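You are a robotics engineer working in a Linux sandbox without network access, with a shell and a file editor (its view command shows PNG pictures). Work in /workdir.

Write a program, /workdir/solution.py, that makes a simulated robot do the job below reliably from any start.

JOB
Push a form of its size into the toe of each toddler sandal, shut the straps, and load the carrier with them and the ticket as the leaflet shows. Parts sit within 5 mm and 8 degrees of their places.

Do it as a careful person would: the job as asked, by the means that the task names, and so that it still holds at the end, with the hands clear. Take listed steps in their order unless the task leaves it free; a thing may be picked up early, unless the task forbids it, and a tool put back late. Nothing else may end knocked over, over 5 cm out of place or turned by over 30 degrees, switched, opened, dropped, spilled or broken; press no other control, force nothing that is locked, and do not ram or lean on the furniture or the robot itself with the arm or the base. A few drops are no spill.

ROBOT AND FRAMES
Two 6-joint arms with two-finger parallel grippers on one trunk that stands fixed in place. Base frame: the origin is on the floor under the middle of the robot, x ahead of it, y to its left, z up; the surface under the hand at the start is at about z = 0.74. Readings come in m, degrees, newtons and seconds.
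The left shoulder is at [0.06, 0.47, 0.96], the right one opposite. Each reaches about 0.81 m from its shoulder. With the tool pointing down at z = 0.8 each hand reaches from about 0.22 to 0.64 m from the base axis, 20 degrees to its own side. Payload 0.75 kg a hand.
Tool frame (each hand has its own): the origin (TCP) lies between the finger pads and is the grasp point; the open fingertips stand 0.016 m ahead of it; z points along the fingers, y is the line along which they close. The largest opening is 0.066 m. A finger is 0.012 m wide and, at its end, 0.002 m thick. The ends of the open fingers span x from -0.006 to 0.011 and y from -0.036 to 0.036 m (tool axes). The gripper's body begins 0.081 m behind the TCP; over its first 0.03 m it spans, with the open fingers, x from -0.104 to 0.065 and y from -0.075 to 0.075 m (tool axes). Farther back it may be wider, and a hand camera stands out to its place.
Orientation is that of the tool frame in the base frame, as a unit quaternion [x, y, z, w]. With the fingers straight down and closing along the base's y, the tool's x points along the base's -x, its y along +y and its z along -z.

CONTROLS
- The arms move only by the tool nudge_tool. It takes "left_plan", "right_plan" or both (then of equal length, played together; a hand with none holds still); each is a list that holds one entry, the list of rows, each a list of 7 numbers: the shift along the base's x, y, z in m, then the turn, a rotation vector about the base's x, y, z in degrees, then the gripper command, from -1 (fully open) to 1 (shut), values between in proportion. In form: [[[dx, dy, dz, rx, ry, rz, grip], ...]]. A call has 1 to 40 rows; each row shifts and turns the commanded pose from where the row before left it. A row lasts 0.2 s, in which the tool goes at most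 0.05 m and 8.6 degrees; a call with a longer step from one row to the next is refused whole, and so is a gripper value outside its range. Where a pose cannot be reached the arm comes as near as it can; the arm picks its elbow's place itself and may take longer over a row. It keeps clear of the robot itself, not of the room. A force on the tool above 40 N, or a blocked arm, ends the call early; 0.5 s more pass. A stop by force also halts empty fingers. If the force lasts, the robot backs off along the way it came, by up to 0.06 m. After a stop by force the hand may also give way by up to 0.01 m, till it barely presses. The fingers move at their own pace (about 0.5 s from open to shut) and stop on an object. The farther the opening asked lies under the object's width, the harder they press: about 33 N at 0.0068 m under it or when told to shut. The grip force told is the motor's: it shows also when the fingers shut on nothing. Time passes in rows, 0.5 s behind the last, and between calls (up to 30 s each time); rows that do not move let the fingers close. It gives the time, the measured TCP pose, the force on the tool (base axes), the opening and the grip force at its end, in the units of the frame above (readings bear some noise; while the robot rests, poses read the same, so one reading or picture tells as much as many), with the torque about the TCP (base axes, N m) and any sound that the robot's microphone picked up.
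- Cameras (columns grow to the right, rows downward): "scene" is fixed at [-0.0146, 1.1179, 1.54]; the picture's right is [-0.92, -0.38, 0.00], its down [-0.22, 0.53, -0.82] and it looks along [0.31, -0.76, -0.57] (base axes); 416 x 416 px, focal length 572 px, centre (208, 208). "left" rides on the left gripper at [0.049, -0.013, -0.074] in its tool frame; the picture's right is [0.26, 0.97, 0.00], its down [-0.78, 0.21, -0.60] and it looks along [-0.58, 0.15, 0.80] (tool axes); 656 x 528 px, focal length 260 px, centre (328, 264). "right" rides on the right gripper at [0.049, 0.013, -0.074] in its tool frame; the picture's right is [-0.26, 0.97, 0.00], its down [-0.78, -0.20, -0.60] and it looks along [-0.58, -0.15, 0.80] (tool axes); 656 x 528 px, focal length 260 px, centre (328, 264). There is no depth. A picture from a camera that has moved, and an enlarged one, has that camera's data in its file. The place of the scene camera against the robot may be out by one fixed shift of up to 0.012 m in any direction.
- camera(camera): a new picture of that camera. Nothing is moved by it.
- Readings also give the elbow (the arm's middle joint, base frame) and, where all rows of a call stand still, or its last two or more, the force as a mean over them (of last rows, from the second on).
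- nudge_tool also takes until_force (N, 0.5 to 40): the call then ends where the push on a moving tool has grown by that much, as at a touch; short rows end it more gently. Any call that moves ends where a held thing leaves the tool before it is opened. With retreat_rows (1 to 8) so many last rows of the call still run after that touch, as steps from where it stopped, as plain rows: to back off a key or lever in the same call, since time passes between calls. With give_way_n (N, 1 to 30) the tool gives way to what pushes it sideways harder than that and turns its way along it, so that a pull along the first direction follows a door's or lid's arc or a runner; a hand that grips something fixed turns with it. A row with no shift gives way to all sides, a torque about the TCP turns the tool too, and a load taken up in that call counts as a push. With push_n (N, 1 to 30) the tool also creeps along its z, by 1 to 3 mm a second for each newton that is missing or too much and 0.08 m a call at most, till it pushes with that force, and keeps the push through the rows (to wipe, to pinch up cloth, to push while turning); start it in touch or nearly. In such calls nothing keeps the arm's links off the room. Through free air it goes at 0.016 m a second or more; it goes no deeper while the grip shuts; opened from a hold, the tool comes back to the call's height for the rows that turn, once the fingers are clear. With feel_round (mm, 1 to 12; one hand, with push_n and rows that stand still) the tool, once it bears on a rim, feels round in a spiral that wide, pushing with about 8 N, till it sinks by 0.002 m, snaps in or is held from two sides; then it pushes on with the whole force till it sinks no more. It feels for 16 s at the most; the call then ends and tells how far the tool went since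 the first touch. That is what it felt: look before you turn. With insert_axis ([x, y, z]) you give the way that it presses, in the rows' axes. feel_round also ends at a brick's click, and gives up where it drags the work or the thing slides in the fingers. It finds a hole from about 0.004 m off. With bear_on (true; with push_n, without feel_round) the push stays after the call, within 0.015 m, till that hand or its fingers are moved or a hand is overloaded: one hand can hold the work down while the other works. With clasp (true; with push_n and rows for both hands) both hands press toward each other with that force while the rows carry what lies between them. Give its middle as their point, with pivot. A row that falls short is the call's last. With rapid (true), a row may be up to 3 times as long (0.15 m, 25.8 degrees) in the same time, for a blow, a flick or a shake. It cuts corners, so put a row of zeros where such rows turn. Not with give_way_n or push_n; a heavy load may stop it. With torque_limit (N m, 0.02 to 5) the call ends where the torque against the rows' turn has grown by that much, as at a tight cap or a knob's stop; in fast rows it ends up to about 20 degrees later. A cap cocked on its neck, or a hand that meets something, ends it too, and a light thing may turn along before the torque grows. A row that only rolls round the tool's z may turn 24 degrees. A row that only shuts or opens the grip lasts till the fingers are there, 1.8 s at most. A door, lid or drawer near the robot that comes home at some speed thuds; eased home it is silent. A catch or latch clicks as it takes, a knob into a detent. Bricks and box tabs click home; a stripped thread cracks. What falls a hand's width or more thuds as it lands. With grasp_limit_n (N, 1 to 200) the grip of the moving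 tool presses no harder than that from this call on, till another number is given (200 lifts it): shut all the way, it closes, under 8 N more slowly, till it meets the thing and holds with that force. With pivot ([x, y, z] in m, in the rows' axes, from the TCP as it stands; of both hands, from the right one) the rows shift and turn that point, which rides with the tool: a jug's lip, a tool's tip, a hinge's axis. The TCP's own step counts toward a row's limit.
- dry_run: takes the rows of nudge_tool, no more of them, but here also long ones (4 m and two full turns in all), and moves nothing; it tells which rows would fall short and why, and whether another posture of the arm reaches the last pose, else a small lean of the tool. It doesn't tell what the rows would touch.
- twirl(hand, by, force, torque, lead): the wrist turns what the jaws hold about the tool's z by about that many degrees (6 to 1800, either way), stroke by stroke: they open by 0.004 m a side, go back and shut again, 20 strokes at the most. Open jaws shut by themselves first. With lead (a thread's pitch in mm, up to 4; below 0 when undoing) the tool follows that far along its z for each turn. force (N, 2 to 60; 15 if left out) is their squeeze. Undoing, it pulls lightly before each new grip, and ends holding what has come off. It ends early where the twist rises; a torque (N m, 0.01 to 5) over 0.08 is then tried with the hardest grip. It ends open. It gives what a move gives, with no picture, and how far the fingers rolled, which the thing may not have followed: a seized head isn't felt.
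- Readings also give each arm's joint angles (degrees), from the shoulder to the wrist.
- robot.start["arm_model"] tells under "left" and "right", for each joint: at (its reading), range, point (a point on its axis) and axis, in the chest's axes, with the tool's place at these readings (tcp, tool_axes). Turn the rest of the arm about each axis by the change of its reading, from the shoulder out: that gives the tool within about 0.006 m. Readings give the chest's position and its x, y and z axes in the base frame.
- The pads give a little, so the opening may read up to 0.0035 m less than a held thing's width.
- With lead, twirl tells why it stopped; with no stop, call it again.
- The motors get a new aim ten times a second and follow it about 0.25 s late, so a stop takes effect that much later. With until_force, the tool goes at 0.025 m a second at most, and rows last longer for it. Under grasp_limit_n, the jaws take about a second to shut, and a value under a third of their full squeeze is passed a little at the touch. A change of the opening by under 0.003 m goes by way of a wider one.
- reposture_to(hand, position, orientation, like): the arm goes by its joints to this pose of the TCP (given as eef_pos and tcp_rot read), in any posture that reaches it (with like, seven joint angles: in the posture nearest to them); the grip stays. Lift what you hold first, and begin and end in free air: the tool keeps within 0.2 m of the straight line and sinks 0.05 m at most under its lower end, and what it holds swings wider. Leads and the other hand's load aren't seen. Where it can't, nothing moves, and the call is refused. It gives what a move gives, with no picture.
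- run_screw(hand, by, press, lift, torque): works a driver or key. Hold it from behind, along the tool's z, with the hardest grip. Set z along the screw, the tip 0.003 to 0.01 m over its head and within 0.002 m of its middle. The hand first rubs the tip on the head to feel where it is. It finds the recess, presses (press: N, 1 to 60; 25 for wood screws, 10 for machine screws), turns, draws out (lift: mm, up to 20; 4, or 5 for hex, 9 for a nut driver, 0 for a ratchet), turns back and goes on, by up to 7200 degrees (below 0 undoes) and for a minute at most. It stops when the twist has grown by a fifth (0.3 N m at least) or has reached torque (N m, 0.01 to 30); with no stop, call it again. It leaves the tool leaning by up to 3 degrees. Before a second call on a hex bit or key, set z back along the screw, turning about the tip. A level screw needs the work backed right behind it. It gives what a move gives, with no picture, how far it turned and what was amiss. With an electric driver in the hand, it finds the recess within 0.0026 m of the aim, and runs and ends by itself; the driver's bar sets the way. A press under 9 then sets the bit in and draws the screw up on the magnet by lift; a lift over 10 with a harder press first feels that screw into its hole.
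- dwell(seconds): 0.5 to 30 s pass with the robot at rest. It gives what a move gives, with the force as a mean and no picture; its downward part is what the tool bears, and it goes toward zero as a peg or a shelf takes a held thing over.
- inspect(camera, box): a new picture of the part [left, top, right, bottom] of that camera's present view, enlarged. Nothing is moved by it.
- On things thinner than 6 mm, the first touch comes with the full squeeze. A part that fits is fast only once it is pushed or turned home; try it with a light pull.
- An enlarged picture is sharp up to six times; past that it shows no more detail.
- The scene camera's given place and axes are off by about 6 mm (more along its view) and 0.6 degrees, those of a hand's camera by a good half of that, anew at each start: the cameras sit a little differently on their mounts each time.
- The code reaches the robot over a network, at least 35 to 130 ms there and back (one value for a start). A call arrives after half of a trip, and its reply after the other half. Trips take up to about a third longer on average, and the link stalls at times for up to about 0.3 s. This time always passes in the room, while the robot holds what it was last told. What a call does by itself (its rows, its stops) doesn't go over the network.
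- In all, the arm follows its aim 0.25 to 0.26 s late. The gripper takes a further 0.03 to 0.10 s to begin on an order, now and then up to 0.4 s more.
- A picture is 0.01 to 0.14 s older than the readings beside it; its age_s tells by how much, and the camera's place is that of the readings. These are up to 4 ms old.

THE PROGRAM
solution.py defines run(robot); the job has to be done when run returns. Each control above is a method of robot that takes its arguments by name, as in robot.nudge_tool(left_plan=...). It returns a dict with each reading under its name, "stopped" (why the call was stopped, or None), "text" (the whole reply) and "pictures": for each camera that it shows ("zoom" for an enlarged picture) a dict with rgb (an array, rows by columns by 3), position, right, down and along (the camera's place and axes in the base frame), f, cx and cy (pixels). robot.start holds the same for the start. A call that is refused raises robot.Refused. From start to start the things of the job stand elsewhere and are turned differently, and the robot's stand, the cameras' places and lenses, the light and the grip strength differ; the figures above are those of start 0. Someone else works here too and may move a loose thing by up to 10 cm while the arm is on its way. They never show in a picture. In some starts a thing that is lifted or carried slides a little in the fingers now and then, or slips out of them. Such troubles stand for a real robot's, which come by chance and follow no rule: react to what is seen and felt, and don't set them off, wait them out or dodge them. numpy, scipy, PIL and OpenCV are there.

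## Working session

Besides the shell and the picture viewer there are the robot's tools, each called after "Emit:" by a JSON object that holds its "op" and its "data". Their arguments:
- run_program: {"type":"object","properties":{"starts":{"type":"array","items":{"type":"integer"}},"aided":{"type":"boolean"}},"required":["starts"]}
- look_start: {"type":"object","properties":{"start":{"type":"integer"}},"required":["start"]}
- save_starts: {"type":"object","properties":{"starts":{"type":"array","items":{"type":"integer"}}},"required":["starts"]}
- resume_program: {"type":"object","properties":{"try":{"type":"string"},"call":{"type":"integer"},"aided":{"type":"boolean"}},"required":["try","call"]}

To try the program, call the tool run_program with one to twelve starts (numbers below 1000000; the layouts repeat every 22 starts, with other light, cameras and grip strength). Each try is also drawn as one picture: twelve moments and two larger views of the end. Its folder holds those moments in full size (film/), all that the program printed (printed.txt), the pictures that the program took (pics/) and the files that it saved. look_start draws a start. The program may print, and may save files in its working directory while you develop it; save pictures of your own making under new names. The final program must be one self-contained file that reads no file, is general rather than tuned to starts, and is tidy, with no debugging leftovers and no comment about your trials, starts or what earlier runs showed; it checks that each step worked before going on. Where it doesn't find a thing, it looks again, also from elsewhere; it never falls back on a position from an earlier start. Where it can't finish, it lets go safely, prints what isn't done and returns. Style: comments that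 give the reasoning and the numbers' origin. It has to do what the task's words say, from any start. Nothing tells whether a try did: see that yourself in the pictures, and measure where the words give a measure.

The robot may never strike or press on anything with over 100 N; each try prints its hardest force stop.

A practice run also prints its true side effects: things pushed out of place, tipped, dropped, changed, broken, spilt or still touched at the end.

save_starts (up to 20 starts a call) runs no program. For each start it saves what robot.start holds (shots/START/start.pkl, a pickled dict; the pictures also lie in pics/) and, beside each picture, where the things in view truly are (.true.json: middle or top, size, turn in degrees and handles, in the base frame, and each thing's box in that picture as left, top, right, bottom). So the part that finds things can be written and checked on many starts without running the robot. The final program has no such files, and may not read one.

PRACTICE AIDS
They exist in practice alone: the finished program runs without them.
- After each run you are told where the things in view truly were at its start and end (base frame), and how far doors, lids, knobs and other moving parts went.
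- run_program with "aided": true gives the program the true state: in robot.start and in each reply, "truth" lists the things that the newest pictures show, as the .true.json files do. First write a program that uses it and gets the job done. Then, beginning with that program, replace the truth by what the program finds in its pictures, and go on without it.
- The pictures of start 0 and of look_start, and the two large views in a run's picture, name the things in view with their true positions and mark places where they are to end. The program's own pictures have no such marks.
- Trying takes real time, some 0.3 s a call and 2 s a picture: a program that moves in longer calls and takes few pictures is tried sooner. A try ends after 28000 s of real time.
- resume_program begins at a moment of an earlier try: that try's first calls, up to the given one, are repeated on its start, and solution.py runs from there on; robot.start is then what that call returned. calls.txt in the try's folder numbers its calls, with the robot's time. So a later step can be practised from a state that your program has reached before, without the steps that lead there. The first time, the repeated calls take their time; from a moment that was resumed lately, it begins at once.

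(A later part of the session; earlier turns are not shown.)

```bash
cd /workdir; ls; ls src dev; wc -l src/*; cat src/p9_job.py
```

```text
__pycache__
chk.py
dev
mk.sh
mont.py
pics
runs
shots
solution.py
src
start0
tab.py
tmp
tr.sh
dev:
acc.py
ba.py
base0.py
carve.py
d1.py
d2.py
devlib.py
devlib_old.py
e0.py
e1.py
e10.py
e11.py
e12.py
e13.py
e14.py
e15.py
e16.py
e17.py
e18.py
e19.py
e2.py
e20.py
e21.py
e22.py
e23.py
e24.py
e25.py
e26.py
e3.py
e4.py
e5.py
e6.py
e7.py
e8.py
e9.py
ed.py
errm.py
fitshape.py
fitshape2.py
fitshape3.py
fitshape4.py
fitshape5.py
fitshape6.py
fr.py
fr2.py
fr3.py
fr4.py
fr5.py
fr6.py
fs.py
ih.py
ins.py
kf1.py
kf2.py
kf3.py
kf4.py
lab.py
lay.py
lay2.py
lay3.py
lg.py
lib.py
off.py
pl1.py
pl2.py
pl3.py
pl4.py
pl5.py
plot.py
r22.py
r24.py
recal.py
sa.py
sa2.py
sh.py
t1.py
t2.py
t3.py
t4.py
tk.py
top.py
vw.py

src:
p1_geometry.py
p2_arm.py
p3_view.py
p4_shapes.py
p5_fit.py
p6_things.py
p7_plan.py
p8_cell.py
p9_job.py
   141 src/p1_geometry.py
   245 src/p2_arm.py
   188 src/p3_view.py
   100 src/p4_shapes.py
   152 src/p5_fit.py
   396 src/p6_things.py
   411 src/p7_plan.py
   210 src/p8_cell.py
   389 src/p9_job.py
  2232 total


# ---------------------------------------------------------------- the job

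SEEN = 0.75         # a score of refine() for a thing that is about where it is expected
IN_POCKET = np.r_[0.01, 0.01, 2 * MM, 0.04, 0.02, 0.1]          # how a sandal may lie, perhaps on the pocket's rim
IN_SLOT = np.r_[1 * MM, 1 * MM, 1 * MM, 0.02, 0.06, 0.03]
MOST_TRIES = 6


def from_behind(pose, turn, slope):
    """The direction of a look from behind a thing, turned and sloping down by these angles (degrees)."""
    return pose[:3, :3] @ rot(2, turn * DEG) @ rot(1, slope * DEG)[:, 0]


class Job(Cell):
    """The steps of the leaflet. Each raises Failed if it finds that it has not worked."""

    def __init__(self, robot):
        super().__init__(robot)
        self.tries = collections.Counter()
        self.source = None      # where the held thing was taken from
        self.pushed = np.zeros(3)       # how far the carrier has been pushed, in its own frame

    # -- taking and putting down

    def sight(self, thing, views, freedom=ON_TABLE):
        """Refine a thing's pose from close views; it may have been moved by a centimetre or two."""
        turned = [thing.at(frame(thing.pose[:3, 3], rot(2, turn * DEG) @ thing.pose[:3, :3])) for turn in range(-15, 16, 5)]
        score, seen = max((refine(views, guess, freedom, hiding=self.in_front(thing))
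                           for guess in (thing, search(views, turned, 0.02)[0][1])), key=lambda entry: entry[0])
        if score < SEEN:
            raise Failed(f"the {thing.name} is not where it was")
        thing.pose = seen.pose

    def check_grip(self, arm):
        low, high = self.held.held_opening
        if not low < arm.opening < high:
            raise Failed(f"the {self.held.name} is not between the fingers")

    def pick(self, arm, thing, hold):
        self.open_up(arm)
        self.travel(arm, approach(thing.pose @ hold)[-1])
        self.sight(thing, [self.look(arm)])
        way = approach(thing.pose @ hold)
        arm.set_opening(thing.approach_opening, grasp_limit_n=thing.squeeze(hold))
        try:
            arm.move(way[2], way[1], step=0.012, tolerance=0.0018)
            arm.move(way[0], step=0.005, tolerance=0.0013)
            arm.set_opening(0)
            self.held, self.hold, self.source = thing, inv(thing.pose) @ arm.pose, thing.pose
            self.check_grip(arm)
            arm.move(way[1], raised(way[0], CARRYING_HEIGHT + 0.002), step=0.007)
            self.check_grip(arm)
        except Failed:
            self.let_go(arm, thing.approach_opening, way[1:])
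            raise

    def let_go(self, arm, opening, way):
        self.held = None
        arm.set_opening(opening, grasp_limit_n=200)
        arm.move(*way, step=0.008)

    def put_down(self, arm, pose, look=True):
        thing = self.held
        self.travel(arm, raised(pose @ self.hold, CARRYING_HEIGHT + 0.005))
        if look:
            self.sight_held(arm)
        way = approach(pose @ self.hold)
        arm.move(way[1], step=0.008, tolerance=0.001)
        arm.move(raised(way[0], -0.0015), step=0.004, free=False)
        thing.pose = pose
        self.let_go(arm, thing.approach_opening, way[1:])

    def fetch(self, thing, goals):
        """Take up the thing by a hold that suits its use, by way of a stop if need be. Returns the arm."""
        for _ in range(4):
            cost, arm, hold, stop = self.transfer(thing, goals)
            if cost == np.inf:
                break
            self.pick(arm, thing, hold)
            if stop is None:
                return arm
            self.put_down(arm, stop, look=isinstance(thing, Sandal))
        raise Failed(f"no hand can bring the {thing.name} to its place")

    def sight_held(self, arm, hiding=()):
        """See how the held thing lies between the fingers. Returns the view."""
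        self.check_grip(arm)
        view = self.look(arm)
        self.held.pose = view.tool @ inv(self.hold)
        pose, share, _ = fit_outline([view], self.held, (9, 6, 4, 2), self.held.play, view.tool, hiding)
        if share < 0.25:
            raise Failed(f"the {self.held.name} has turned in the fingers")
        self.held.pose, self.hold = pose, inv(pose) @ view.tool
        return view

    # -- the carrier

    def nearest_arm(self, pose):
        return min(self.arms, key=lambda arm: np.linalg.norm(arm.shoulder - pose[:3, 3]) - 0.12 * (arm is self.active))

    def check_carrier(self, arm):
        self.track_carrier(self.look_round(arm, self.carrier.pose[:3, 3], [(0.3, 0, -1)]))

    def push_carrier(self, shift):
        if shift is None:
            return
        _, arm, way = self.carrier_stroke(shift)
        if arm is None:
            raise Failed("no hand can push the carrier")
        self.open_up(arm)
        self.travel(arm, way[0])
        arm.move(*way[1:-1], step=0.012, tolerance=0.0015)
        along, push = unit(way[-1][:3, 3] - way[-2][:3, 3]), self.carrier.pose[:3, :3] @ shift
        edge = beads(apply(self.carrier.pose, ring(*PLATE_HALF, PLATE_TOP)), 0, MM)
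        touch = first_touch(hand(FULL_OPENING), way[-1], along, np.vstack([edge, self.obstacles()]))
        end = shifted(touch, push)
        try:
            arm.move(touch, end, step=0.005, free=False)
            lag = (end[:3, 3] - arm.pose[:3, 3]) @ unit(push)       # the soft arm trails by about 1 mm for each newton
            arm.move(shifted(end, np.clip(lag, 0, 0.012) * unit(push)), step=0.005, free=False)
        finally:
            self.move_carrier(shifted(self.carrier.pose, push))
            self.pushed += shift
            arm.move(shifted(arm.pose, -0.012 * along), step=0.008)
        self.check_carrier(arm)

    def restore_carrier(self):
        """Push the carrier back to about where it stood, as far as a hand can."""
        options = [-self.pushed * share * (slant, 1, 0) for share in (1, 0.8, 0.6) for slant in (1, 0)]
        self.push_carrier(next((shift for shift in options if self.carrier_stroke(shift)[0] < 4), None))
        self.pushed[:] = 0

    # -- sandals

    def examine(self, sandal):
        """Look at a sandal on the carrier from two sides; it is part of the load while it sits in its pocket."""
        views = self.look_round(self.nearest_arm(sandal.pose), apply(sandal.pose, sandal.middle),
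                                [from_behind(sandal.pose, turn, 58) for turn in (-50, 50)])
        self.track_carrier(views)
        if sandal in self.load:
            self.load.remove(sandal)
        self.sight(sandal, views, IN_POCKET)
        angle = sandal.strap_angle(views)
        sandal.latched &= angle < 20 * DEG
        sandal.strap = 0 if sandal.latched else STRAP_OPEN if abs(angle - STRAP_OPEN) < 10 * DEG else angle
        if self.is_seated(sandal):
            sandal.pose = flat(*sandal.pose[:2, 3], yaw_of(sandal.pose), self.carrier.place_of(sandal)[2, 3])
            self.load.append(sandal)

    def is_seated(self, sandal):
        """A pocket has 3 mm of play and is 5 mm deep, so a sandal that is level and low and near enough is in it."""
        off = inv(self.carrier.place_of(sandal)) @ sandal.pose
        ends = box((-70, 70), (-25, 25), [0]) * sandal.scale * MM
        errors = apply(off, ends) - ends
        return np.abs(errors[:, :2]).max() < 4.5 * MM and errors[:, 2].max() < 4.3 * MM

    def seat(self, sandal):
        if sandal.pose is None:
            raise Failed(f"the {sandal.name} is not to be seen")
        if self.seating_cost(sandal) > 3:
            self.push_carrier(self.best_shift(lambda: self.seating_cost(sandal) + min(self.stuffing_cost(sandal), 25), 6))
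        arm = self.fetch(sandal, self.accesses(sandal, self.carrier.place_of(sandal)))
        self.put_down(arm, self.carrier.place_of(sandal))
        self.examine(sandal)

    # -- forms

    def insert_form(self, sandal):
        self.push_carrier(self.best_shift(lambda: self.stuffing_cost(sandal), 6.5))
        forms = self.forms_for(sandal)
        if not forms:
            raise Failed(f"no form {sandal.size} is to be seen")
        goals = self.insertions(forms[0], sandal)
        form = min(forms, key=lambda form: self.transfer(form, goals)[0])
        arm = self.fetch(form, goals)
        for again in True, False:
            _, way = self.insertion(arm, form, sandal, self.hold, 30)
            if way is None:
                raise Failed(f"the {form.name} lies badly in the fingers")
            if again:
                self.travel(arm, raised(way[-1], 0.02))
                self.sight(sandal, [self.sight_held(arm)], np.r_[1.5 * MM, 1.5 * MM, 1e-5, 1e-5, 1e-5, 0.01])
        arm.move(way[-1], step=0.008, tolerance=0.0008)
        try:
            arm.move(*way[-2:5:-1], step=0.004, tolerance=0.0012)
            arm.move(*way[5::-1], step=0.004, free=False)
            self.check_grip(arm)
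        except Failed:
            arm.move(*way[len(way) // 2:], step=0.006)
            raise
        self.let_go(arm, arm.opening + 0.007, way[1::2] + way[-1:])
        released = inv(sandal.pose) @ way[0] @ inv(self.hold)
        sandal.form = form.at(frame((released[0, 3], 0, FOOTBED * sandal.scale * MM)))
        self.forms.remove(form)

    def sight_form(self, sandal):
        """Find where the form lies in the sandal, and whether it is home."""
        views = self.look_round(self.nearest_arm(sandal.pose), apply(sandal.pose, sandal.middle),
                                [from_behind(sandal.pose, turn, 72) for turn in (-50, 50)], 0.1)
        self.sight(sandal, views, np.r_[0.01, 0.01, 1e-5, 1e-5, 1e-5, 0.05])
        hiding = sandal.placed[1:]
        guesses = [sandal.form.at(sandal.pose @ frame(mm(x, 0, FOOTBED) * sandal.scale, rot(2, turn * DEG)))
                   for x in range(-20, 41, 10) for turn in range(-20, 21, 10)]
        score, form = max((refine(views, guess, hiding=hiding) for _, guess in search(views, guesses, 0.006, hiding)[:5]),
                          key=lambda entry: entry[0])
        if score < 0.45:
            self.forms.append(form)
            sandal.form = None
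            raise Failed(f"the {form.name} is not to be seen in the {sandal.name}")
        sandal.form.pose = inv(sandal.pose) @ form.pose
        sandal.stuffed = (inv(sandal.form_home) @ form.pose)[0, 3] > -1.5 * MM

    def push_form(self, sandal):
        opening, ahead = CRADLE_OPENING * sandal.scale, sandal.pose[:3, 0]
        self.sight_form(sandal)
        for beyond in 0.004, 0.006:     # the sandal first gives way in its pocket
            if sandal.stuffed:
                return
            form = sandal.form.at(sandal.pose @ sandal.form.pose)
            _, arm, way = self.form_stroke(sandal, form)
            if arm is None:
                raise Failed(f"no hand can push the {form.name}")
            end = shifted(first_touch(hand(opening), way[-1], ahead, form.at(sandal.form_home).beads), beyond * ahead)
            self.open_up(arm)
            arm.set_opening(ENTRY_OPENING)
            self.travel(arm, way[0])
            arm.move(way[1], step=0.006, tolerance=0.0013)
            arm.move(*way[2:7], step=0.003, free=False)
            arm.set_opening(opening)        # opened against the form, the fingers would flick it
            arm.move(*way[7:-1], end, step=0.004, free=False)
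            arm.move(shifted(end, -0.012 * ahead), raised(shifted(end, -0.016 * ahead), 0.035), step=0.008)
            self.sight_form(sandal)

    # -- straps

    def shut_strap(self, sandal):
        _, arm, way = self.strap_stroke(sandal)
        if arm is None:
            raise Failed(f"no hand can reach the strap of the {sandal.name}")
        self.open_up(arm)
        arm.set_opening(0)
        self.travel(arm, way[0])
        arm.move(way[1], step=0.008, tolerance=0.0015)
        shut = sandal.at(sandal.pose)
        shut.strap = 0
        touch = first_touch(hand(0), way[-1], (0, 0, -1), shut.beads[len(sandal.body_beads):])
        clicks = arm.clicks
        try:
            arm.move(*way[2:], touch, step=0.006, free=False)
            for press in 0.002, 0.004, 0.006, 0.008:
                if arm.clicks == clicks:
                    arm.move(raised(touch, -press), step=0.002, free=False)
        finally:
            arm.move(raised(touch, 0.03), step=0.008)
        sandal.strap, sandal.latched = 0, arm.clicks > clicks
        self.examine(sandal)

    # -- the ticket

    def sight_ticket(self, slot):
        """Look from two sides at the ticket as it stands in a slot."""
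        self.ticket.pose = slot
        return self.look_round(self.nearest_arm(slot), apply(slot, self.ticket.middle),
                               [from_behind(np.eye(4), turn, 50) for turn in (-35, 35)], 0.08)

    def corner_first(self, arm, slot):
        """The way into a slot, which is only 2 mm longer than the ticket is wide.

        The ticket goes in tilted, one corner first; that corner is brought against the slot's end, and the
        card is stood up on it. The numbers are the corner's sideways offset and height (mm), and the tilt.
        """
        stations = [(-3, 22, 10), (-3, 11, 10), (1.2, 11, 10), (1.5, 11, 0), (0.7, 6, 0), (0, 1, 0)]
        ways = [slot @ np.array([frame(mm(0, side * (27 + out), z), rot(0, -side * tilt * DEG)) @ frame(mm(0, -side * 27, 0))
                                 for out, z, tilt in stations]) @ self.hold for side in (1, -1)]
        return max(ways, key=lambda way: arm.margin(way).min())

    def slot_in(self, arm, block):
        """Put the held ticket into the slot of the holder or the stand, and let go."""
        for _ in range(4):
            way = self.corner_first(arm, block.pose)
            if gap(arm.goal, way[0])[0] > 0.02:
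                self.travel(arm, raised(way[0], 0.008))
            arm.move(raised(way[0], 0.002), step=0.005, tolerance=0.0015)
            view = self.sight_held(arm)
            pose, share, length = fit_outline([view], block, (8, 4, 2), np.r_[2 * MM, 4 * MM, 1e-5, 1e-5, 1e-5, 0.01],
                                              hiding=self.ticket.placed)
            if share * length > 0.015:
                block.pose = pose
            way = self.corner_first(arm, block.pose)
            arm.move(way[0], step=0.004, tolerance=0.001)
            arm.move(*way[1:-1], step=0.002, free=False)
            self.sight_held(arm, block.placed)
            x, _, z = (inv(block.pose) @ self.ticket.pose)[:3, 3]
            if abs(x) < 0.005 and z < SLOT_DEPTH - 0.005:
                arm.move(raised(way[-1], 0.006 - z), step=0.002, free=False)
                self.ticket.pose = block.pose
                return self.let_go(arm, FULL_OPENING, approach(way[-1])[2:])
            arm.move(raised(way[-1], SLOT_DEPTH + 0.008), step=0.004)
        raise Failed("the ticket does not go into the slot")

    def load_ticket(self):
        ticket = self.ticket
        if ticket.pose is None:
            raise Failed("the ticket is not to be seen")
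        if gap(ticket.pose, self.carrier.pose @ Carrier.slot)[0] < 0.03:
            return self.examine_ticket(self.carrier.pose @ Carrier.slot)
        views = self.sight_ticket(ticket.pose)
        self.sight(self.stand, views)
        ticket.pose = raised(self.stand.pose, Ticket.rest)
        self.sight(ticket, views, IN_SLOT)
        self.push_carrier(self.best_shift(lambda: self.ticket_plan()[0], 4))
        cost, arm, hold, slot = self.ticket_plan()
        if cost == np.inf:
            raise Failed("no hand can bring the ticket to its holder")
        self.pick(arm, ticket, hold)
        self.sight_held(arm)
        holder = Holder().at(self.carrier.pose @ slot)
        self.slot_in(arm, holder)
        self.examine_ticket(holder.pose)

    def examine_ticket(self, slot):
        """The ticket is part of the load while it stands in the holder; on top of it, it would be 16 mm higher."""
        ticket = self.ticket
        if ticket in self.load:
            self.load.remove(ticket)
        self.sight(ticket, self.sight_ticket(slot), IN_SLOT * 3)
        off = inv(slot) @ ticket.pose
        if np.abs(apply(off, ticket.middle) - ticket.middle).max() > 6 * MM or tilt_of(off) > 10 * DEG:
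            raise Failed("the ticket does not stand in its holder")
        ticket.pose = slot
        self.load.append(ticket)

    # -- the whole

    def free_hand(self, arm):
        """Put back what the hand still holds, and open it."""
        with contextlib.suppress(Failed):       # fingers that have lost their load may take a moment to shut
            arm.send([arm.command] * 4)
        if self.held:
            with contextlib.suppress(Failed):
                self.check_grip(arm)
                if self.held is self.ticket:
                    self.slot_in(arm, Holder().at(self.source))
                else:
                    self.put_down(arm, self.source, look=False)
        if self.held:
            self.held = None
            arm.set_opening(max(arm.opening + 0.007, 0.01), grasp_limit_n=200)
        self.open_up(arm)

    def recover(self):
        """After a step has failed: free the hand, and look where everything is now."""
        for _ in range(3):
            try:
                if self.active:
                    self.free_hand(self.active)
                return self.survey()
            except Failed as failure:
                print(f"Looking round: {failure}.")

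    def due(self):
        """The next step for each sandal and for the ticket, in the leaflet's order: (what for, step, *things)."""
        for sandal in self.sandals:
            if sandal not in self.load:
                yield f"seat the {sandal.name}", self.seat, sandal
            elif not sandal.form:
                yield f"put a form into the {sandal.name}", self.insert_form, sandal
            elif not sandal.stuffed:
                yield f"push the form home in the {sandal.name}", self.push_form, sandal
            elif not sandal.latched:
                yield f"shut the strap of the {sandal.name}", self.shut_strap, sandal
        if self.ticket not in self.load:
            yield "put the ticket into its holder", self.load_ticket
        if abs(self.pushed[1]) > 0.02:
            yield "push the carrier back", self.restore_carrier

    def attempt(self, aim, step, *things):
        self.tries[aim] += 1
        try:
            step(*things)
        except Failed as failure:
            print(f"Trying to {aim}: {failure}.")
            self.recover()

    def work(self):
        while entry := next((entry for entry in self.due() if self.tries[entry[0]] < MOST_TRIES), None):
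            self.attempt(*entry)
```

```bash
cd /workdir; cat src/p8_cell.py; cat dev/e12.py dev/devlib.py mk.sh tr.sh
```

```text
# ---------------------------------------------------------------- looking and getting about

# Heading, lean and side tilt (degrees, for the left hand) of the calibration views: spread so that every joint differs.
CALIBRATION_VIEWS = [(0, 10, -20), (-90, 10, 10), (170, -30, 0), (90, -10, -25), (-30, -15, 0)]
# Places (x, y, lean) for the left hand. The fingers hide much of the lower half of the picture, so it
# takes three lookouts to see one half of the table; the other three are for a second look.
LOOKOUTS = [(0.42, 0.09, 14), (0.32, 0.24, 2), (0.42, 0.38, 14)]
OTHER_LOOKOUTS = [(0.47, 0.22, 25), (0.36, 0.5, 8), (0.28, 0.06, 0)]
PARKED = (0.28, 0.46, 0)
FOUND = 0.85        # a score of identify(); things score above 1, and patches of like colour mostly under 0.75


def high_pose(arm, x, y, lean):
    return frame((x, y * arm.side, TABLE + 0.35), pointing(0, lean * DEG))


class Cell(Planner):
    """The two arms with their cameras, and what they have seen."""

    def __init__(self, robot):
        super().__init__([Arm(robot, "left"), Arm(robot, "right")])
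        self.robot, self.active = robot, None
        self.held, self.hold = None, None       # what the active hand holds, and the tool's pose in that thing's frame

    def look(self, arm, target=None, radius=None):
        """A picture of the hand's whole view, or of `radius` round the target."""
        if target is None:
            return View(arm, self.robot.camera(camera=arm.name)["pictures"][arm.name], True)
        wide = self.robot.start["pictures"][arm.name]
        size = np.array(wide["rgb"].shape[1::-1])
        local = apply(inv(arm.camera_pose(arm.joints)), target)
        half = size / 2 * np.clip(1.15 * radius / local[2] * wide["f"] / (size[1] / 2), 1 / 6, 1)
        centre = np.clip(local[:2] / local[2] * wide["f"] + (wide["cx"], wide["cy"]), half, size - half)
        corners = [int(value) for value in np.r_[centre - half, centre + half]]
        return View(arm, self.robot.inspect(camera=arm.name, box=corners)["pictures"]["zoom"], False)

    def travel(self, arm, goal):
        """Bring the hand to the goal. One arm works at a time; the other waits at its own side."""
        if self.active not in (None, arm):
            self.park()
        self.active = arm
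        if self.held:
            path = self.carrying_route(arm, self.held, self.hold, goal)
        else:
            path = self.route(arm, hand(arm.opening), arm.goal, goal, self.obstacles(), CLEAR_HEIGHT, 0.02)
        if not path:
            raise Failed(f"there is no free way for the {arm.name} arm")
        arm.follow(path)

    def park(self):
        if self.active:
            self.travel(self.active, high_pose(self.active, *PARKED))
            self.active = None

    def open_up(self, arm):
        """Lift the empty hand clear of everything and open it fully, which frees the camera's view."""
        if arm is self.active and hand(FULL_OPENING).lowest(arm.goal) < TABLE + CLEAR_HEIGHT:
            arm.move(*self.overhead(arm, hand(FULL_OPENING), arm.goal, CLEAR_HEIGHT))
        if arm.grip > -1:
            arm.set_opening(FULL_OPENING, grasp_limit_n=200)

    def look_round(self, arm, target, directions, radius=None):
        """Pictures of the target, taken as nearly along the directions as the arm can."""
        self.open_up(arm)
        poses, sights = (np.concatenate(found) for found in zip(*(self.viewpoints(arm, target, far) for far in (0.24, 0.29, 0.36))))
        if not len(poses):
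            raise Failed(f"the {arm.name} hand finds no place to look from")
        costs, views = 4 * np.linalg.norm(poses[:, :3, 3] - target, axis=1), []
        for direction in directions:
            way = np.abs(arm.solve(poses) - arm.wanted).max(axis=1)
            best = np.argmin(costs + np.arccos(np.clip(sights @ unit(direction), -1, 1)) + 0.15 * way)
            self.travel(arm, poses[best])
            views.append(self.look(arm, *((target, radius) if radius else ())))
            costs += np.maximum(30 * DEG - np.arccos(np.clip(sights @ sights[best], -1, 1)), 0) * 2       # the next from elsewhere
        return views

    def in_front(self, thing):
        """The parts of the things that may hide this one."""
        return [part for other in self.things if other not in (thing, self.carrier) and gap(other.pose, thing.pose)[0] < thing.radius + 0.15
                for part in other.placed]

    # -- calibration

    def first_sighting(self, arm):
        for place in [LOOKOUTS[0], (0.42, 0.02, 22), (0.36, 0.02, 5), (0.45, 0.2, 20)]:
            arm.swing(high_pose(arm, *place))
            view = self.look(arm)
            carrier = rough_carrier_pose(view)
            if carrier is None:
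                continue
            if self.carrier.pose is not None and abs(wrap(yaw_of(carrier) - yaw_of(self.carrier.pose))) > np.pi / 2:
                carrier = carrier @ HALF_TURN
            fit = fit_plate(view, carrier, (25, 12, 6, 3, 2))
            if fit:
                return view, carrier, fit
        raise Failed("the carrier is not to be seen")

    def calibrate(self):
        """The hands lie degrees off their readings. The carrier's outline, seen from all round, tells by how much."""
        sightings, places, views = [], [], []
        for arm in self.arms:
            arm.errors[:] = 0
            arm.set_opening(FULL_OPENING)
            arm.swing(high_pose(arm, *PARKED))
        for arm in self.arms:
            view, carrier, fit = self.first_sighting(arm)
            places = places or [carrier]
            sightings.append((arm, view.joints, 0, *fit))
            misfit, used = adjust(self.arms, sightings, places), 0
            for heading, lean, side in CALIBRATION_VIEWS:
                self.carrier.pose = places[0]
                self.leaflet_foot = self.carrier.beads[:, 0].max() + 0.015
                wish = frame(R=pointing(heading * arm.side * DEG, lean * DEG, side * arm.side * DEG))
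                options = [(gap(T, wish)[1] + 2 * aside, T) for aside in (0, 0.06, 0.12) for T in self.viewpoints(
                    arm, places[0][:3, 3] + (0, aside * arm.side, 0), 0.3, (heading + np.arange(-40, 41, 20)) * arm.side)[0]]
                if not options:
                    continue
                arm.swing(min(options, key=lambda option: option[0])[1])
                close = self.look(arm)
                fit = fit_plate(close, places[0], (30, 15, 8, 4, 2))
                if fit:
                    views.append(close)
                    sightings.append((arm, close.joints, 0, *fit))
                    misfit, used = adjust(self.arms, sightings, places), used + 1
            arm.swing(high_pose(arm, *PARKED))
            if used < 4 or misfit.max() > 4:
                raise Failed("the views of the carrier do not agree")
        # The plate's outline is the same either way round; the white ticket holder tells which it is.
        rim = self.carrier.at(np.eye(4)).holder_beads[:, :3]
        for view in views:
            view.pose = view.arm.camera_pose(view.joints)
        self.carrier.pose = max(places[0], places[0] @ HALF_TURN,
                                key=lambda T: is_table(self.carrier.at(T).colours_in(views, rim)).mean())

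    # -- finding things

    def track_carrier(self, views):
        """Follow the carrier, and its load with it, to where the views show it."""
        carrier = self.carrier
        views = sorted(views, key=lambda view: -shown(view, carrier))[:3]
        for slack in 0, 0.12:
            with self.supposing():
                if slack:
                    guesses = [carrier.at(carrier.pose @ frame(R=rot(2, turn * DEG))) for turn in range(-40, 41, 4)]
                    self.move_carrier(search(views, guesses, slack)[0][1].pose)
                for reaches in (14, 8, 4), (8, 4, 2):       # the load, which hides part of the plate, moves along in between
                    pose, share, length = fit_outline(views, carrier, reaches, hiding=self.in_front(carrier))
                    self.move_carrier(pose)
            if share > 0.45 and length > 0.25:
                return self.move_carrier(pose)
        raise Failed("the carrier is not where it was")

    def candidates(self, kinds, place, views):
        """What may stand at the place, by the three best views of it: (score, thing), the best first."""
        guess = kinds[0].at(flat(*place, 0, self.support(place) + kinds[0].rest))
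        views = sorted((view for view in views if shown(view, guess) > 0.5),
                       key=lambda view: gap(view.pose, guess.pose)[0] - shown(view, guess))[:3]
        options = identify(views, kinds, guess.pose) if views else []
        for _, thing in list(options):
            if isinstance(thing, Form) and tilt_of(thing.pose) < DEG and gap(self.laid(thing).pose, thing.pose)[0] > MM:
                options.append(refine(views, self.laid(refine(views, self.laid(thing))[1])))
        return sorted(options, key=lambda option: -option[0])

    def find(self, wanted, views):
        """Give each of the wanted things, which are alike in colour, its place; None where there is none for it."""
        kinds, places, spots = list({thing.name: thing for thing in wanted}.values()), [], []
        loaded = [apply(thing.pose, thing.parts[0]) for thing in self.load if isinstance(thing, Sandal)]
        for view in views:
            for place in blobs(view, kinds[0]):
                if all(np.linalg.norm(place - other) > 0.03 for other in places) and not any(within(sole, place, 0) for sole in loaded):
                    places.append(place)
        found = [self.candidates(kinds, place, views) for place in places]
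        for options in sorted(filter(None, found), key=lambda options: -options[0][0]):
            if all(gap(options[0][1].pose, other[0][1].pose)[0] > 0.04 for other in spots):
                spots.append(options)
        best = [[max((option for option in options if option[1].name == thing.name), key=lambda option: option[0], default=(0, thing))
                 for options in spots] for thing in wanted]
        # The spare forms lie beyond the leaflet's foot.
        scores = np.array([[score and score - 5 * max(seen.pose[0, 3] - self.leaflet_foot - 0.08 * (seen.name == "ticket"), 0)
                            for score, seen in row] for row in best])
        for thing in wanted:
            thing.pose = None
        for row, column in zip(*linear_sum_assignment(scores, maximize=True)):
            if scores[row, column] > FOUND:
                wanted[row].pose = best[row][column][1].pose

    def survey(self):
        """Look over the whole table and find all that is not on the carrier yet."""
        groups = [[thing for thing in group if thing not in self.load]
                  for group in (self.sandals[:2], self.sandals[2:], self.forms, [self.ticket])]
        views = []
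        for lookouts in LOOKOUTS, OTHER_LOOKOUTS:
            for arm in sorted(self.arms, key=lambda arm: arm is not self.active):
                self.open_up(arm)
                for place in lookouts:
                    self.travel(arm, high_pose(arm, *place))
                    views.append(self.look(arm))
            if lookouts is LOOKOUTS:
                self.track_carrier(views)
            for group in filter(None, groups):
                self.find(group, views)
            groups = [group for group in groups if any(thing.pose is None for thing in group)]
            if not groups:
                break
        if self.ticket.pose is not None and self.support(self.ticket.pose[:3, 3]) == TABLE:
            self.stand.pose = raised(self.ticket.pose, -Ticket.rest)
        if self.floor is None:
            self.floor = np.vstack([thing.beads for thing in self.things if thing not in (self.stand, self.ticket)])
RESUME=None
MOST_TRIES=4
def run(robot):
    robot=Counting(robot); t=time.process_time(); j=None
    try:
        if RESUME:
            j,_=restore(robot,*RESUME)
        else:
            j=Job(robot)
            j.calibrate(); j.survey()
            for th in j.things: note(th.name,ps(th.pose))
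        j.work()
        j.open_up(j.active); j.park()
        print('left',[e[0] for e in j.due()],{k:v for k,v in j.tries.items() if v>1})
    except Exception as e: print('FAILED',repr(e)); note(traceback.format_exc())
    finally: print('calls',robot.n,'pics',len(LOG),'cpu %.0f'%(time.process_time()-t)); save(errors=[a.errors for a in j.arms],carrier=j.carrier.pose)


import pickle,os,time,traceback,sys
np.set_printoptions(precision=4,suppress=True,linewidth=160)
LOG=[]; LAGS=[]; OUT=[]; ROBOT=[None]
def ps(T): return 'None' if T is None else '(%.1f %.1f %.1f | y%.1f p%.1f r%.1f)'%(*(T[:3,3]*1e3),*Rotation.from_matrix(T[:3,:3]).as_euler('ZYX',degrees=True))
def pos(x,y,z): return np.array([x,y,z])*MM
def note(*a):
    if ROBOT[0]: OUT.append('%4d/%3d '%(ROBOT[0].n,len(LOG)-1)+' '.join(map(str,a)))
def callers(k,n=2,skip=('traced','<listcomp>','<genexpr>','look','look_round','vinit')):
    f=sys._getframe(k); out=[]
    while f and len(out)<n:
        if f.f_code.co_name not in skip: out.append(f.f_code.co_name)
        f=f.f_back
    return '<'.join(out)
_vinit=View.__init__
def vinit(self,arm,picture,wide):
    _vinit(self,arm,picture,wide)
    if getattr(arm.robot,'counting',0):
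        pic=dict(picture); pic['rgb']=cv2.imencode('.png',picture['rgb'])[1]
        self.log=dict(tag=callers(2),n=arm.robot.n,arm=arm.name,pic=pic,joints=self.joints,opening=arm.opening,pose=self.pose,errors=arm.errors.copy(),mount=arm.mount,shoulder=arm.shoulder,truth=arm.robot.truth,wide=wide,white=np.median(arm.whites,axis=0)); LOG.append(self.log)
View.__init__=vinit
_fit=fit_outline
def fit_outline(views,thing,reaches,freedom=ON_TABLE,about=None,hiding=()):
    pose=thing.pose; r=_fit(views,thing,reaches,freedom,about,hiding); c=callers(2)
    if ROBOT[0] and not c.startswith('identify') and 'refine' not in callers(2,1,()):
        note('   fit',c,thing.name,'d',ps(inv(pose)@r[0]),'share %.2f len %.2f'%r[1:])
        for v in views: v.log.setdefault('ov',[]).extend(apply(r[0],p) for p in thing.parts); v.log.setdefault('fits',[]).append((thing.name,pose,r,hiding,freedom,about,len(LOG)-1,c))
    return r
_refine=refine; _last=[]
def refine(views,thing,freedom=ON_TABLE,about=None,hiding=()):
    r=_refine(views,thing,freedom,about,hiding); _last.append((r[0],r[1].pose,hiding)); return r
_sight=Job.sight
def sight(self,thing,views,freedom=ON_TABLE):
    p0=thing.pose; _last.clear()
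    try: return _sight(self,thing,views,freedom)
    finally:
        if ROBOT[0] and _last:
            sc,p,hiding=max(_last,key=lambda e:e[0]); c=callers(2,1); note('   sight',c,thing.name,'d',ps(inv(p0)@p),'score',*['%.2f'%e[0] for e in _last])
            for v in views: v.log.setdefault('ov',[]).extend(apply(p,q) for q in thing.parts); v.log.setdefault('fits',[]).append((thing.name,p0,(p,sc,0),hiding,freedom,None,len(LOG)-1,c))
Job.sight=sight
def save(**kw):
    pickle.dump(dict(log=LOG,lags=LAGS,**kw),open('log.pkl','wb')); open('trace.txt','w').write('\n'.join(OUT)+'\n')
class Counting:
    counting=1
    def __init__(s,robot,n=0): s.__dict__.update(r=robot,n=n,start=robot.start,Refused=robot.Refused,truth=None); ROBOT[0]=s
    def __getattr__(s,k):
        if k.startswith('__'): raise AttributeError(k)
        f=getattr(s.r,k)
        def g(*a,**kw):
            s.n+=1; r=f(*a,**kw)
            if r.get('pictures'): s.truth=r.get('truth')
            for l in r['text'].split('\n'):
                if 'heard' in l: note('   SOUND',l[:80])
            if r.get('stopped'): note('   STOP',r['stopped'])
            return r
        return g
def brief(x):
    if isinstance(x,(Thing,Arm)): return x.name
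    if isinstance(x,np.ndarray): return ps(x) if x.shape==(4,4) else str((x*1e3).round()) if x.size<4 else '..'
    if isinstance(x,(float,np.floating)): return '%.4f'%x
    if isinstance(x,(list,tuple)): return '[%s]'%','.join(map(brief,x)) if len(x)<5 else '..'
    return str(x)[:20]
def trace(cls,name,result=False):
    f=getattr(cls,name)
    def traced(self,*a,**kw):
        if not result: note(name,*map(brief,a))
        r=f(self,*a,**kw)
        if result: note(' ',name,brief(a[0]) if a else '','->',brief(r))
        return r
    traced.__name__=name; setattr(cls,name,traced)
for _n in 'survey seat insert_form push_form shut_strap load_ticket slot_in restore_carrier pick put_down push_carrier recover'.split(): trace(Job,_n)
_sf=Job.sight_form
def sight_form(self,s):
    form=s.form
    try: return _sf(self,s)
    finally:
        if len(_last)>2:
            sc,p,hiding=max(_last[2:],key=lambda e:e[0]); T=[t for t in self.robot.truth or [] if 'toe form' in t['name'] and np.linalg.norm(np.subtract(t['centre'],s.pose[:3,3]))<.08]
            S=[t for t in self.robot.truth or [] if t['name'].endswith('toddler sandal') and np.linalg.norm(np.subtract(t['centre'],s.pose[:3,3]))<.05]
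            tr=''
            if T and S: d=rot(2,-(S[0]['yaw']+90)*DEG)@np.subtract(T[0]['centre'],S[0]['centre'])*1e3; tr='true (%.1f %.1f %.1f) y%d tilt %d'%(d[0]-7*s.scale,d[1],d[2],T[0]['yaw']-S[0]['yaw'],T[0]['tilt'])
            note('   form',ps(inv(s.pose)@p),'score',*['%.2f'%e[0] for e in _last[2:]],tr)
            for l in LOG[-2:]: l.setdefault('ov',[]).extend(apply(p,q) for q in form.parts); l.setdefault('fits',[]).append((form.name,p,(p,sc,0),hiding,ON_TABLE,None,len(LOG)-1,'form'))
Job.sight_form=sight_form
for _n in 'is_seated'.split(): trace(Job,_n,True)
_follow=Arm.follow
def follow(self,path,free=True,band=1.0):
    trim=0.; q0=self.joints.copy(); _follow(self,path,free,band); d=difference(self.pose,self.goal)
    LAGS.append(dict(n=self.robot.n,arm=self.name,tag=callers(3,2),q0=q0,path=np.array(path),q=self.joints.copy(),slack=self.slack.copy(),free=free,trim=trim,d=d,stick=self.stick.copy(),op=self.opening,grip=self.grip,lead=self.lead(self.wanted)+trim,command=self.command))
    if np.linalg.norm(d[:3])>.003 or not(free or np.any(trim)): note('   lag',callers(3,2),(d[:3]*1e3).round(1),(d[3:]/DEG).round(1),'op',self.opening)
Arm.follow=follow
_chk=Job.check_grip
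def check_grip(self,arm): note('   grip',arm.opening); _chk(self,arm)
Job.check_grip=check_grip
_seated=Job.is_seated
def is_seated(self,s): note('   off',ps(inv(self.carrier.place_of(s))@s.pose)); return _seated(self,s)
Job.is_seated=is_seated
_sa=Sandal.strap_angle
def strap_angle(self,views):
    a=_sa(self,views)
    if ROBOT[0]: note('   strap %.0f'%(a/DEG),[t['now'] for t in ROBOT[0].truth or [] if 'strap' in t['name'] and ('left' in t['name'])==(self.foot>0) and ('pink' in t['name'])==(self.size==24)])
    return a
Sandal.strap_angle=strap_angle
class _P(pickle.Pickler):
    def persistent_id(s,o):
        if isinstance(o,Counting): return 'robot'
        if (isinstance(o,type) or callable(o)) and globals().get(getattr(o,'__name__',None)) is o and getattr(o,'__module__',0)==Arm.__module__: return 'c:'+o.__name__
def checkpoint(robot,state,tag=''):
    for a in state[0].arms: a.reply={k:v for k,v in a.reply.items() if k!='pictures'}
    with open(f'ck{robot.n}.pkl','wb') as f: _P(f).dump((robot.start,state))
    note('CHECKPOINT',robot.n,tag)
def restore(robot,run,n):
    class U(pickle.Unpickler):
        def persistent_load(s,k): return robot if k=='robot' else globals()[k[2:]]
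    robot.n=n; robot.start,state=U(open(f'/workdir/runs/{run}/ck{n}.pkl','rb')).load(); return state
def true_form(j,arm,s,tag):
    j.look(arm); tr=j.robot.truth or []
    T=sorted([t for t in tr if 'toe form' in t['name']],key=lambda t:np.linalg.norm(np.subtract(t['centre'],s.pose[:3,3])))
    S=[t for t in tr if t['name'].endswith('toddler sandal') and np.linalg.norm(np.subtract(t['centre'],s.pose[:3,3]))<.05]
    if T and S:
        d=rot(2,-(S[0]['yaw']+90)*DEG)@np.subtract(T[0]['centre'],S[0]['centre'])*1e3
        note('   TRUE',tag,'(%.1f %.1f %.1f) y%d tilt %d'%(d[0]-7*s.scale,d[1],d[2],T[0]['yaw']-S[0]['yaw'],T[0]['tilt']),'tool',ps(inv(s.pose)@arm.pose),'op',arm.opening)
_attempt=Job.attempt; FAILS=[0]
def attempt(self,aim,*a):
    if FAILS[0]>5: raise RuntimeError('too many failures')
    checkpoint(self.robot,(self,0),aim); return _attempt(self,aim,*a)
Job.attempt=attempt
import builtins
def print(*a,**k):
    if ROBOT[0] and str(a[0]).startswith(('Trying','Looking')): FAILS[0]+=1; note('FAIL',*a); a=(ROBOT[0].n,*a)
    builtins.print(*a,**k)
_cr=Job.carrying_route
def carrying_route(self,arm,thing,hold,goal):
    t=time.process_time(); p=_cr(self,arm,thing,hold,goal)
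    if p: h=thing.solid.lowest(np.array([arm.tool_pose(q) for q in p])@inv(hold))-TABLE; note('   carry',len(p),(h[::4]*1e3).round().astype(int),'cpu %.1f'%(time.process_time()-t))
    return p
Job.carrying_route=carrying_route
#!/bin/bash
cd /workdir; cat src/p*.py dev/devlib.py dev/$1.py > solution.py; cat src/p*.py dev/devlib.py > dev/lib.py; python3 -m py_compile solution.py
#!/bin/bash
# tr.sh RUN [from-call] [to-call]
awk -v n=${2:-0} -v m=${3:-99999} -F/ '$1+0>=n && $1+0<=m' /workdir/runs/$1/trace.txt | sed -n '/^ *[0-9]*\/ *-\?[0-9]* /p' | grep -vE "grip 0.00|push_carrier None|survey$|recover$|lag (open_up|park|survey|sight_form|examine|pick<fetch|let_go|move<pick|calibrate|first)|track_carrier<(examine|survey) carrier d .-?0\.. -?0|is_seated.*True" | cut -c1-150 | sed -e 's/ | / /g; s/-0\.0\b/0/g; s/\b0\.0\b/0/g; s/ p0 r0//; s/ p-\?0\.0 r-\?0\.0//; s/  */ /g; s/CHECKPOINT [0-9]*/##/' | uniq
```

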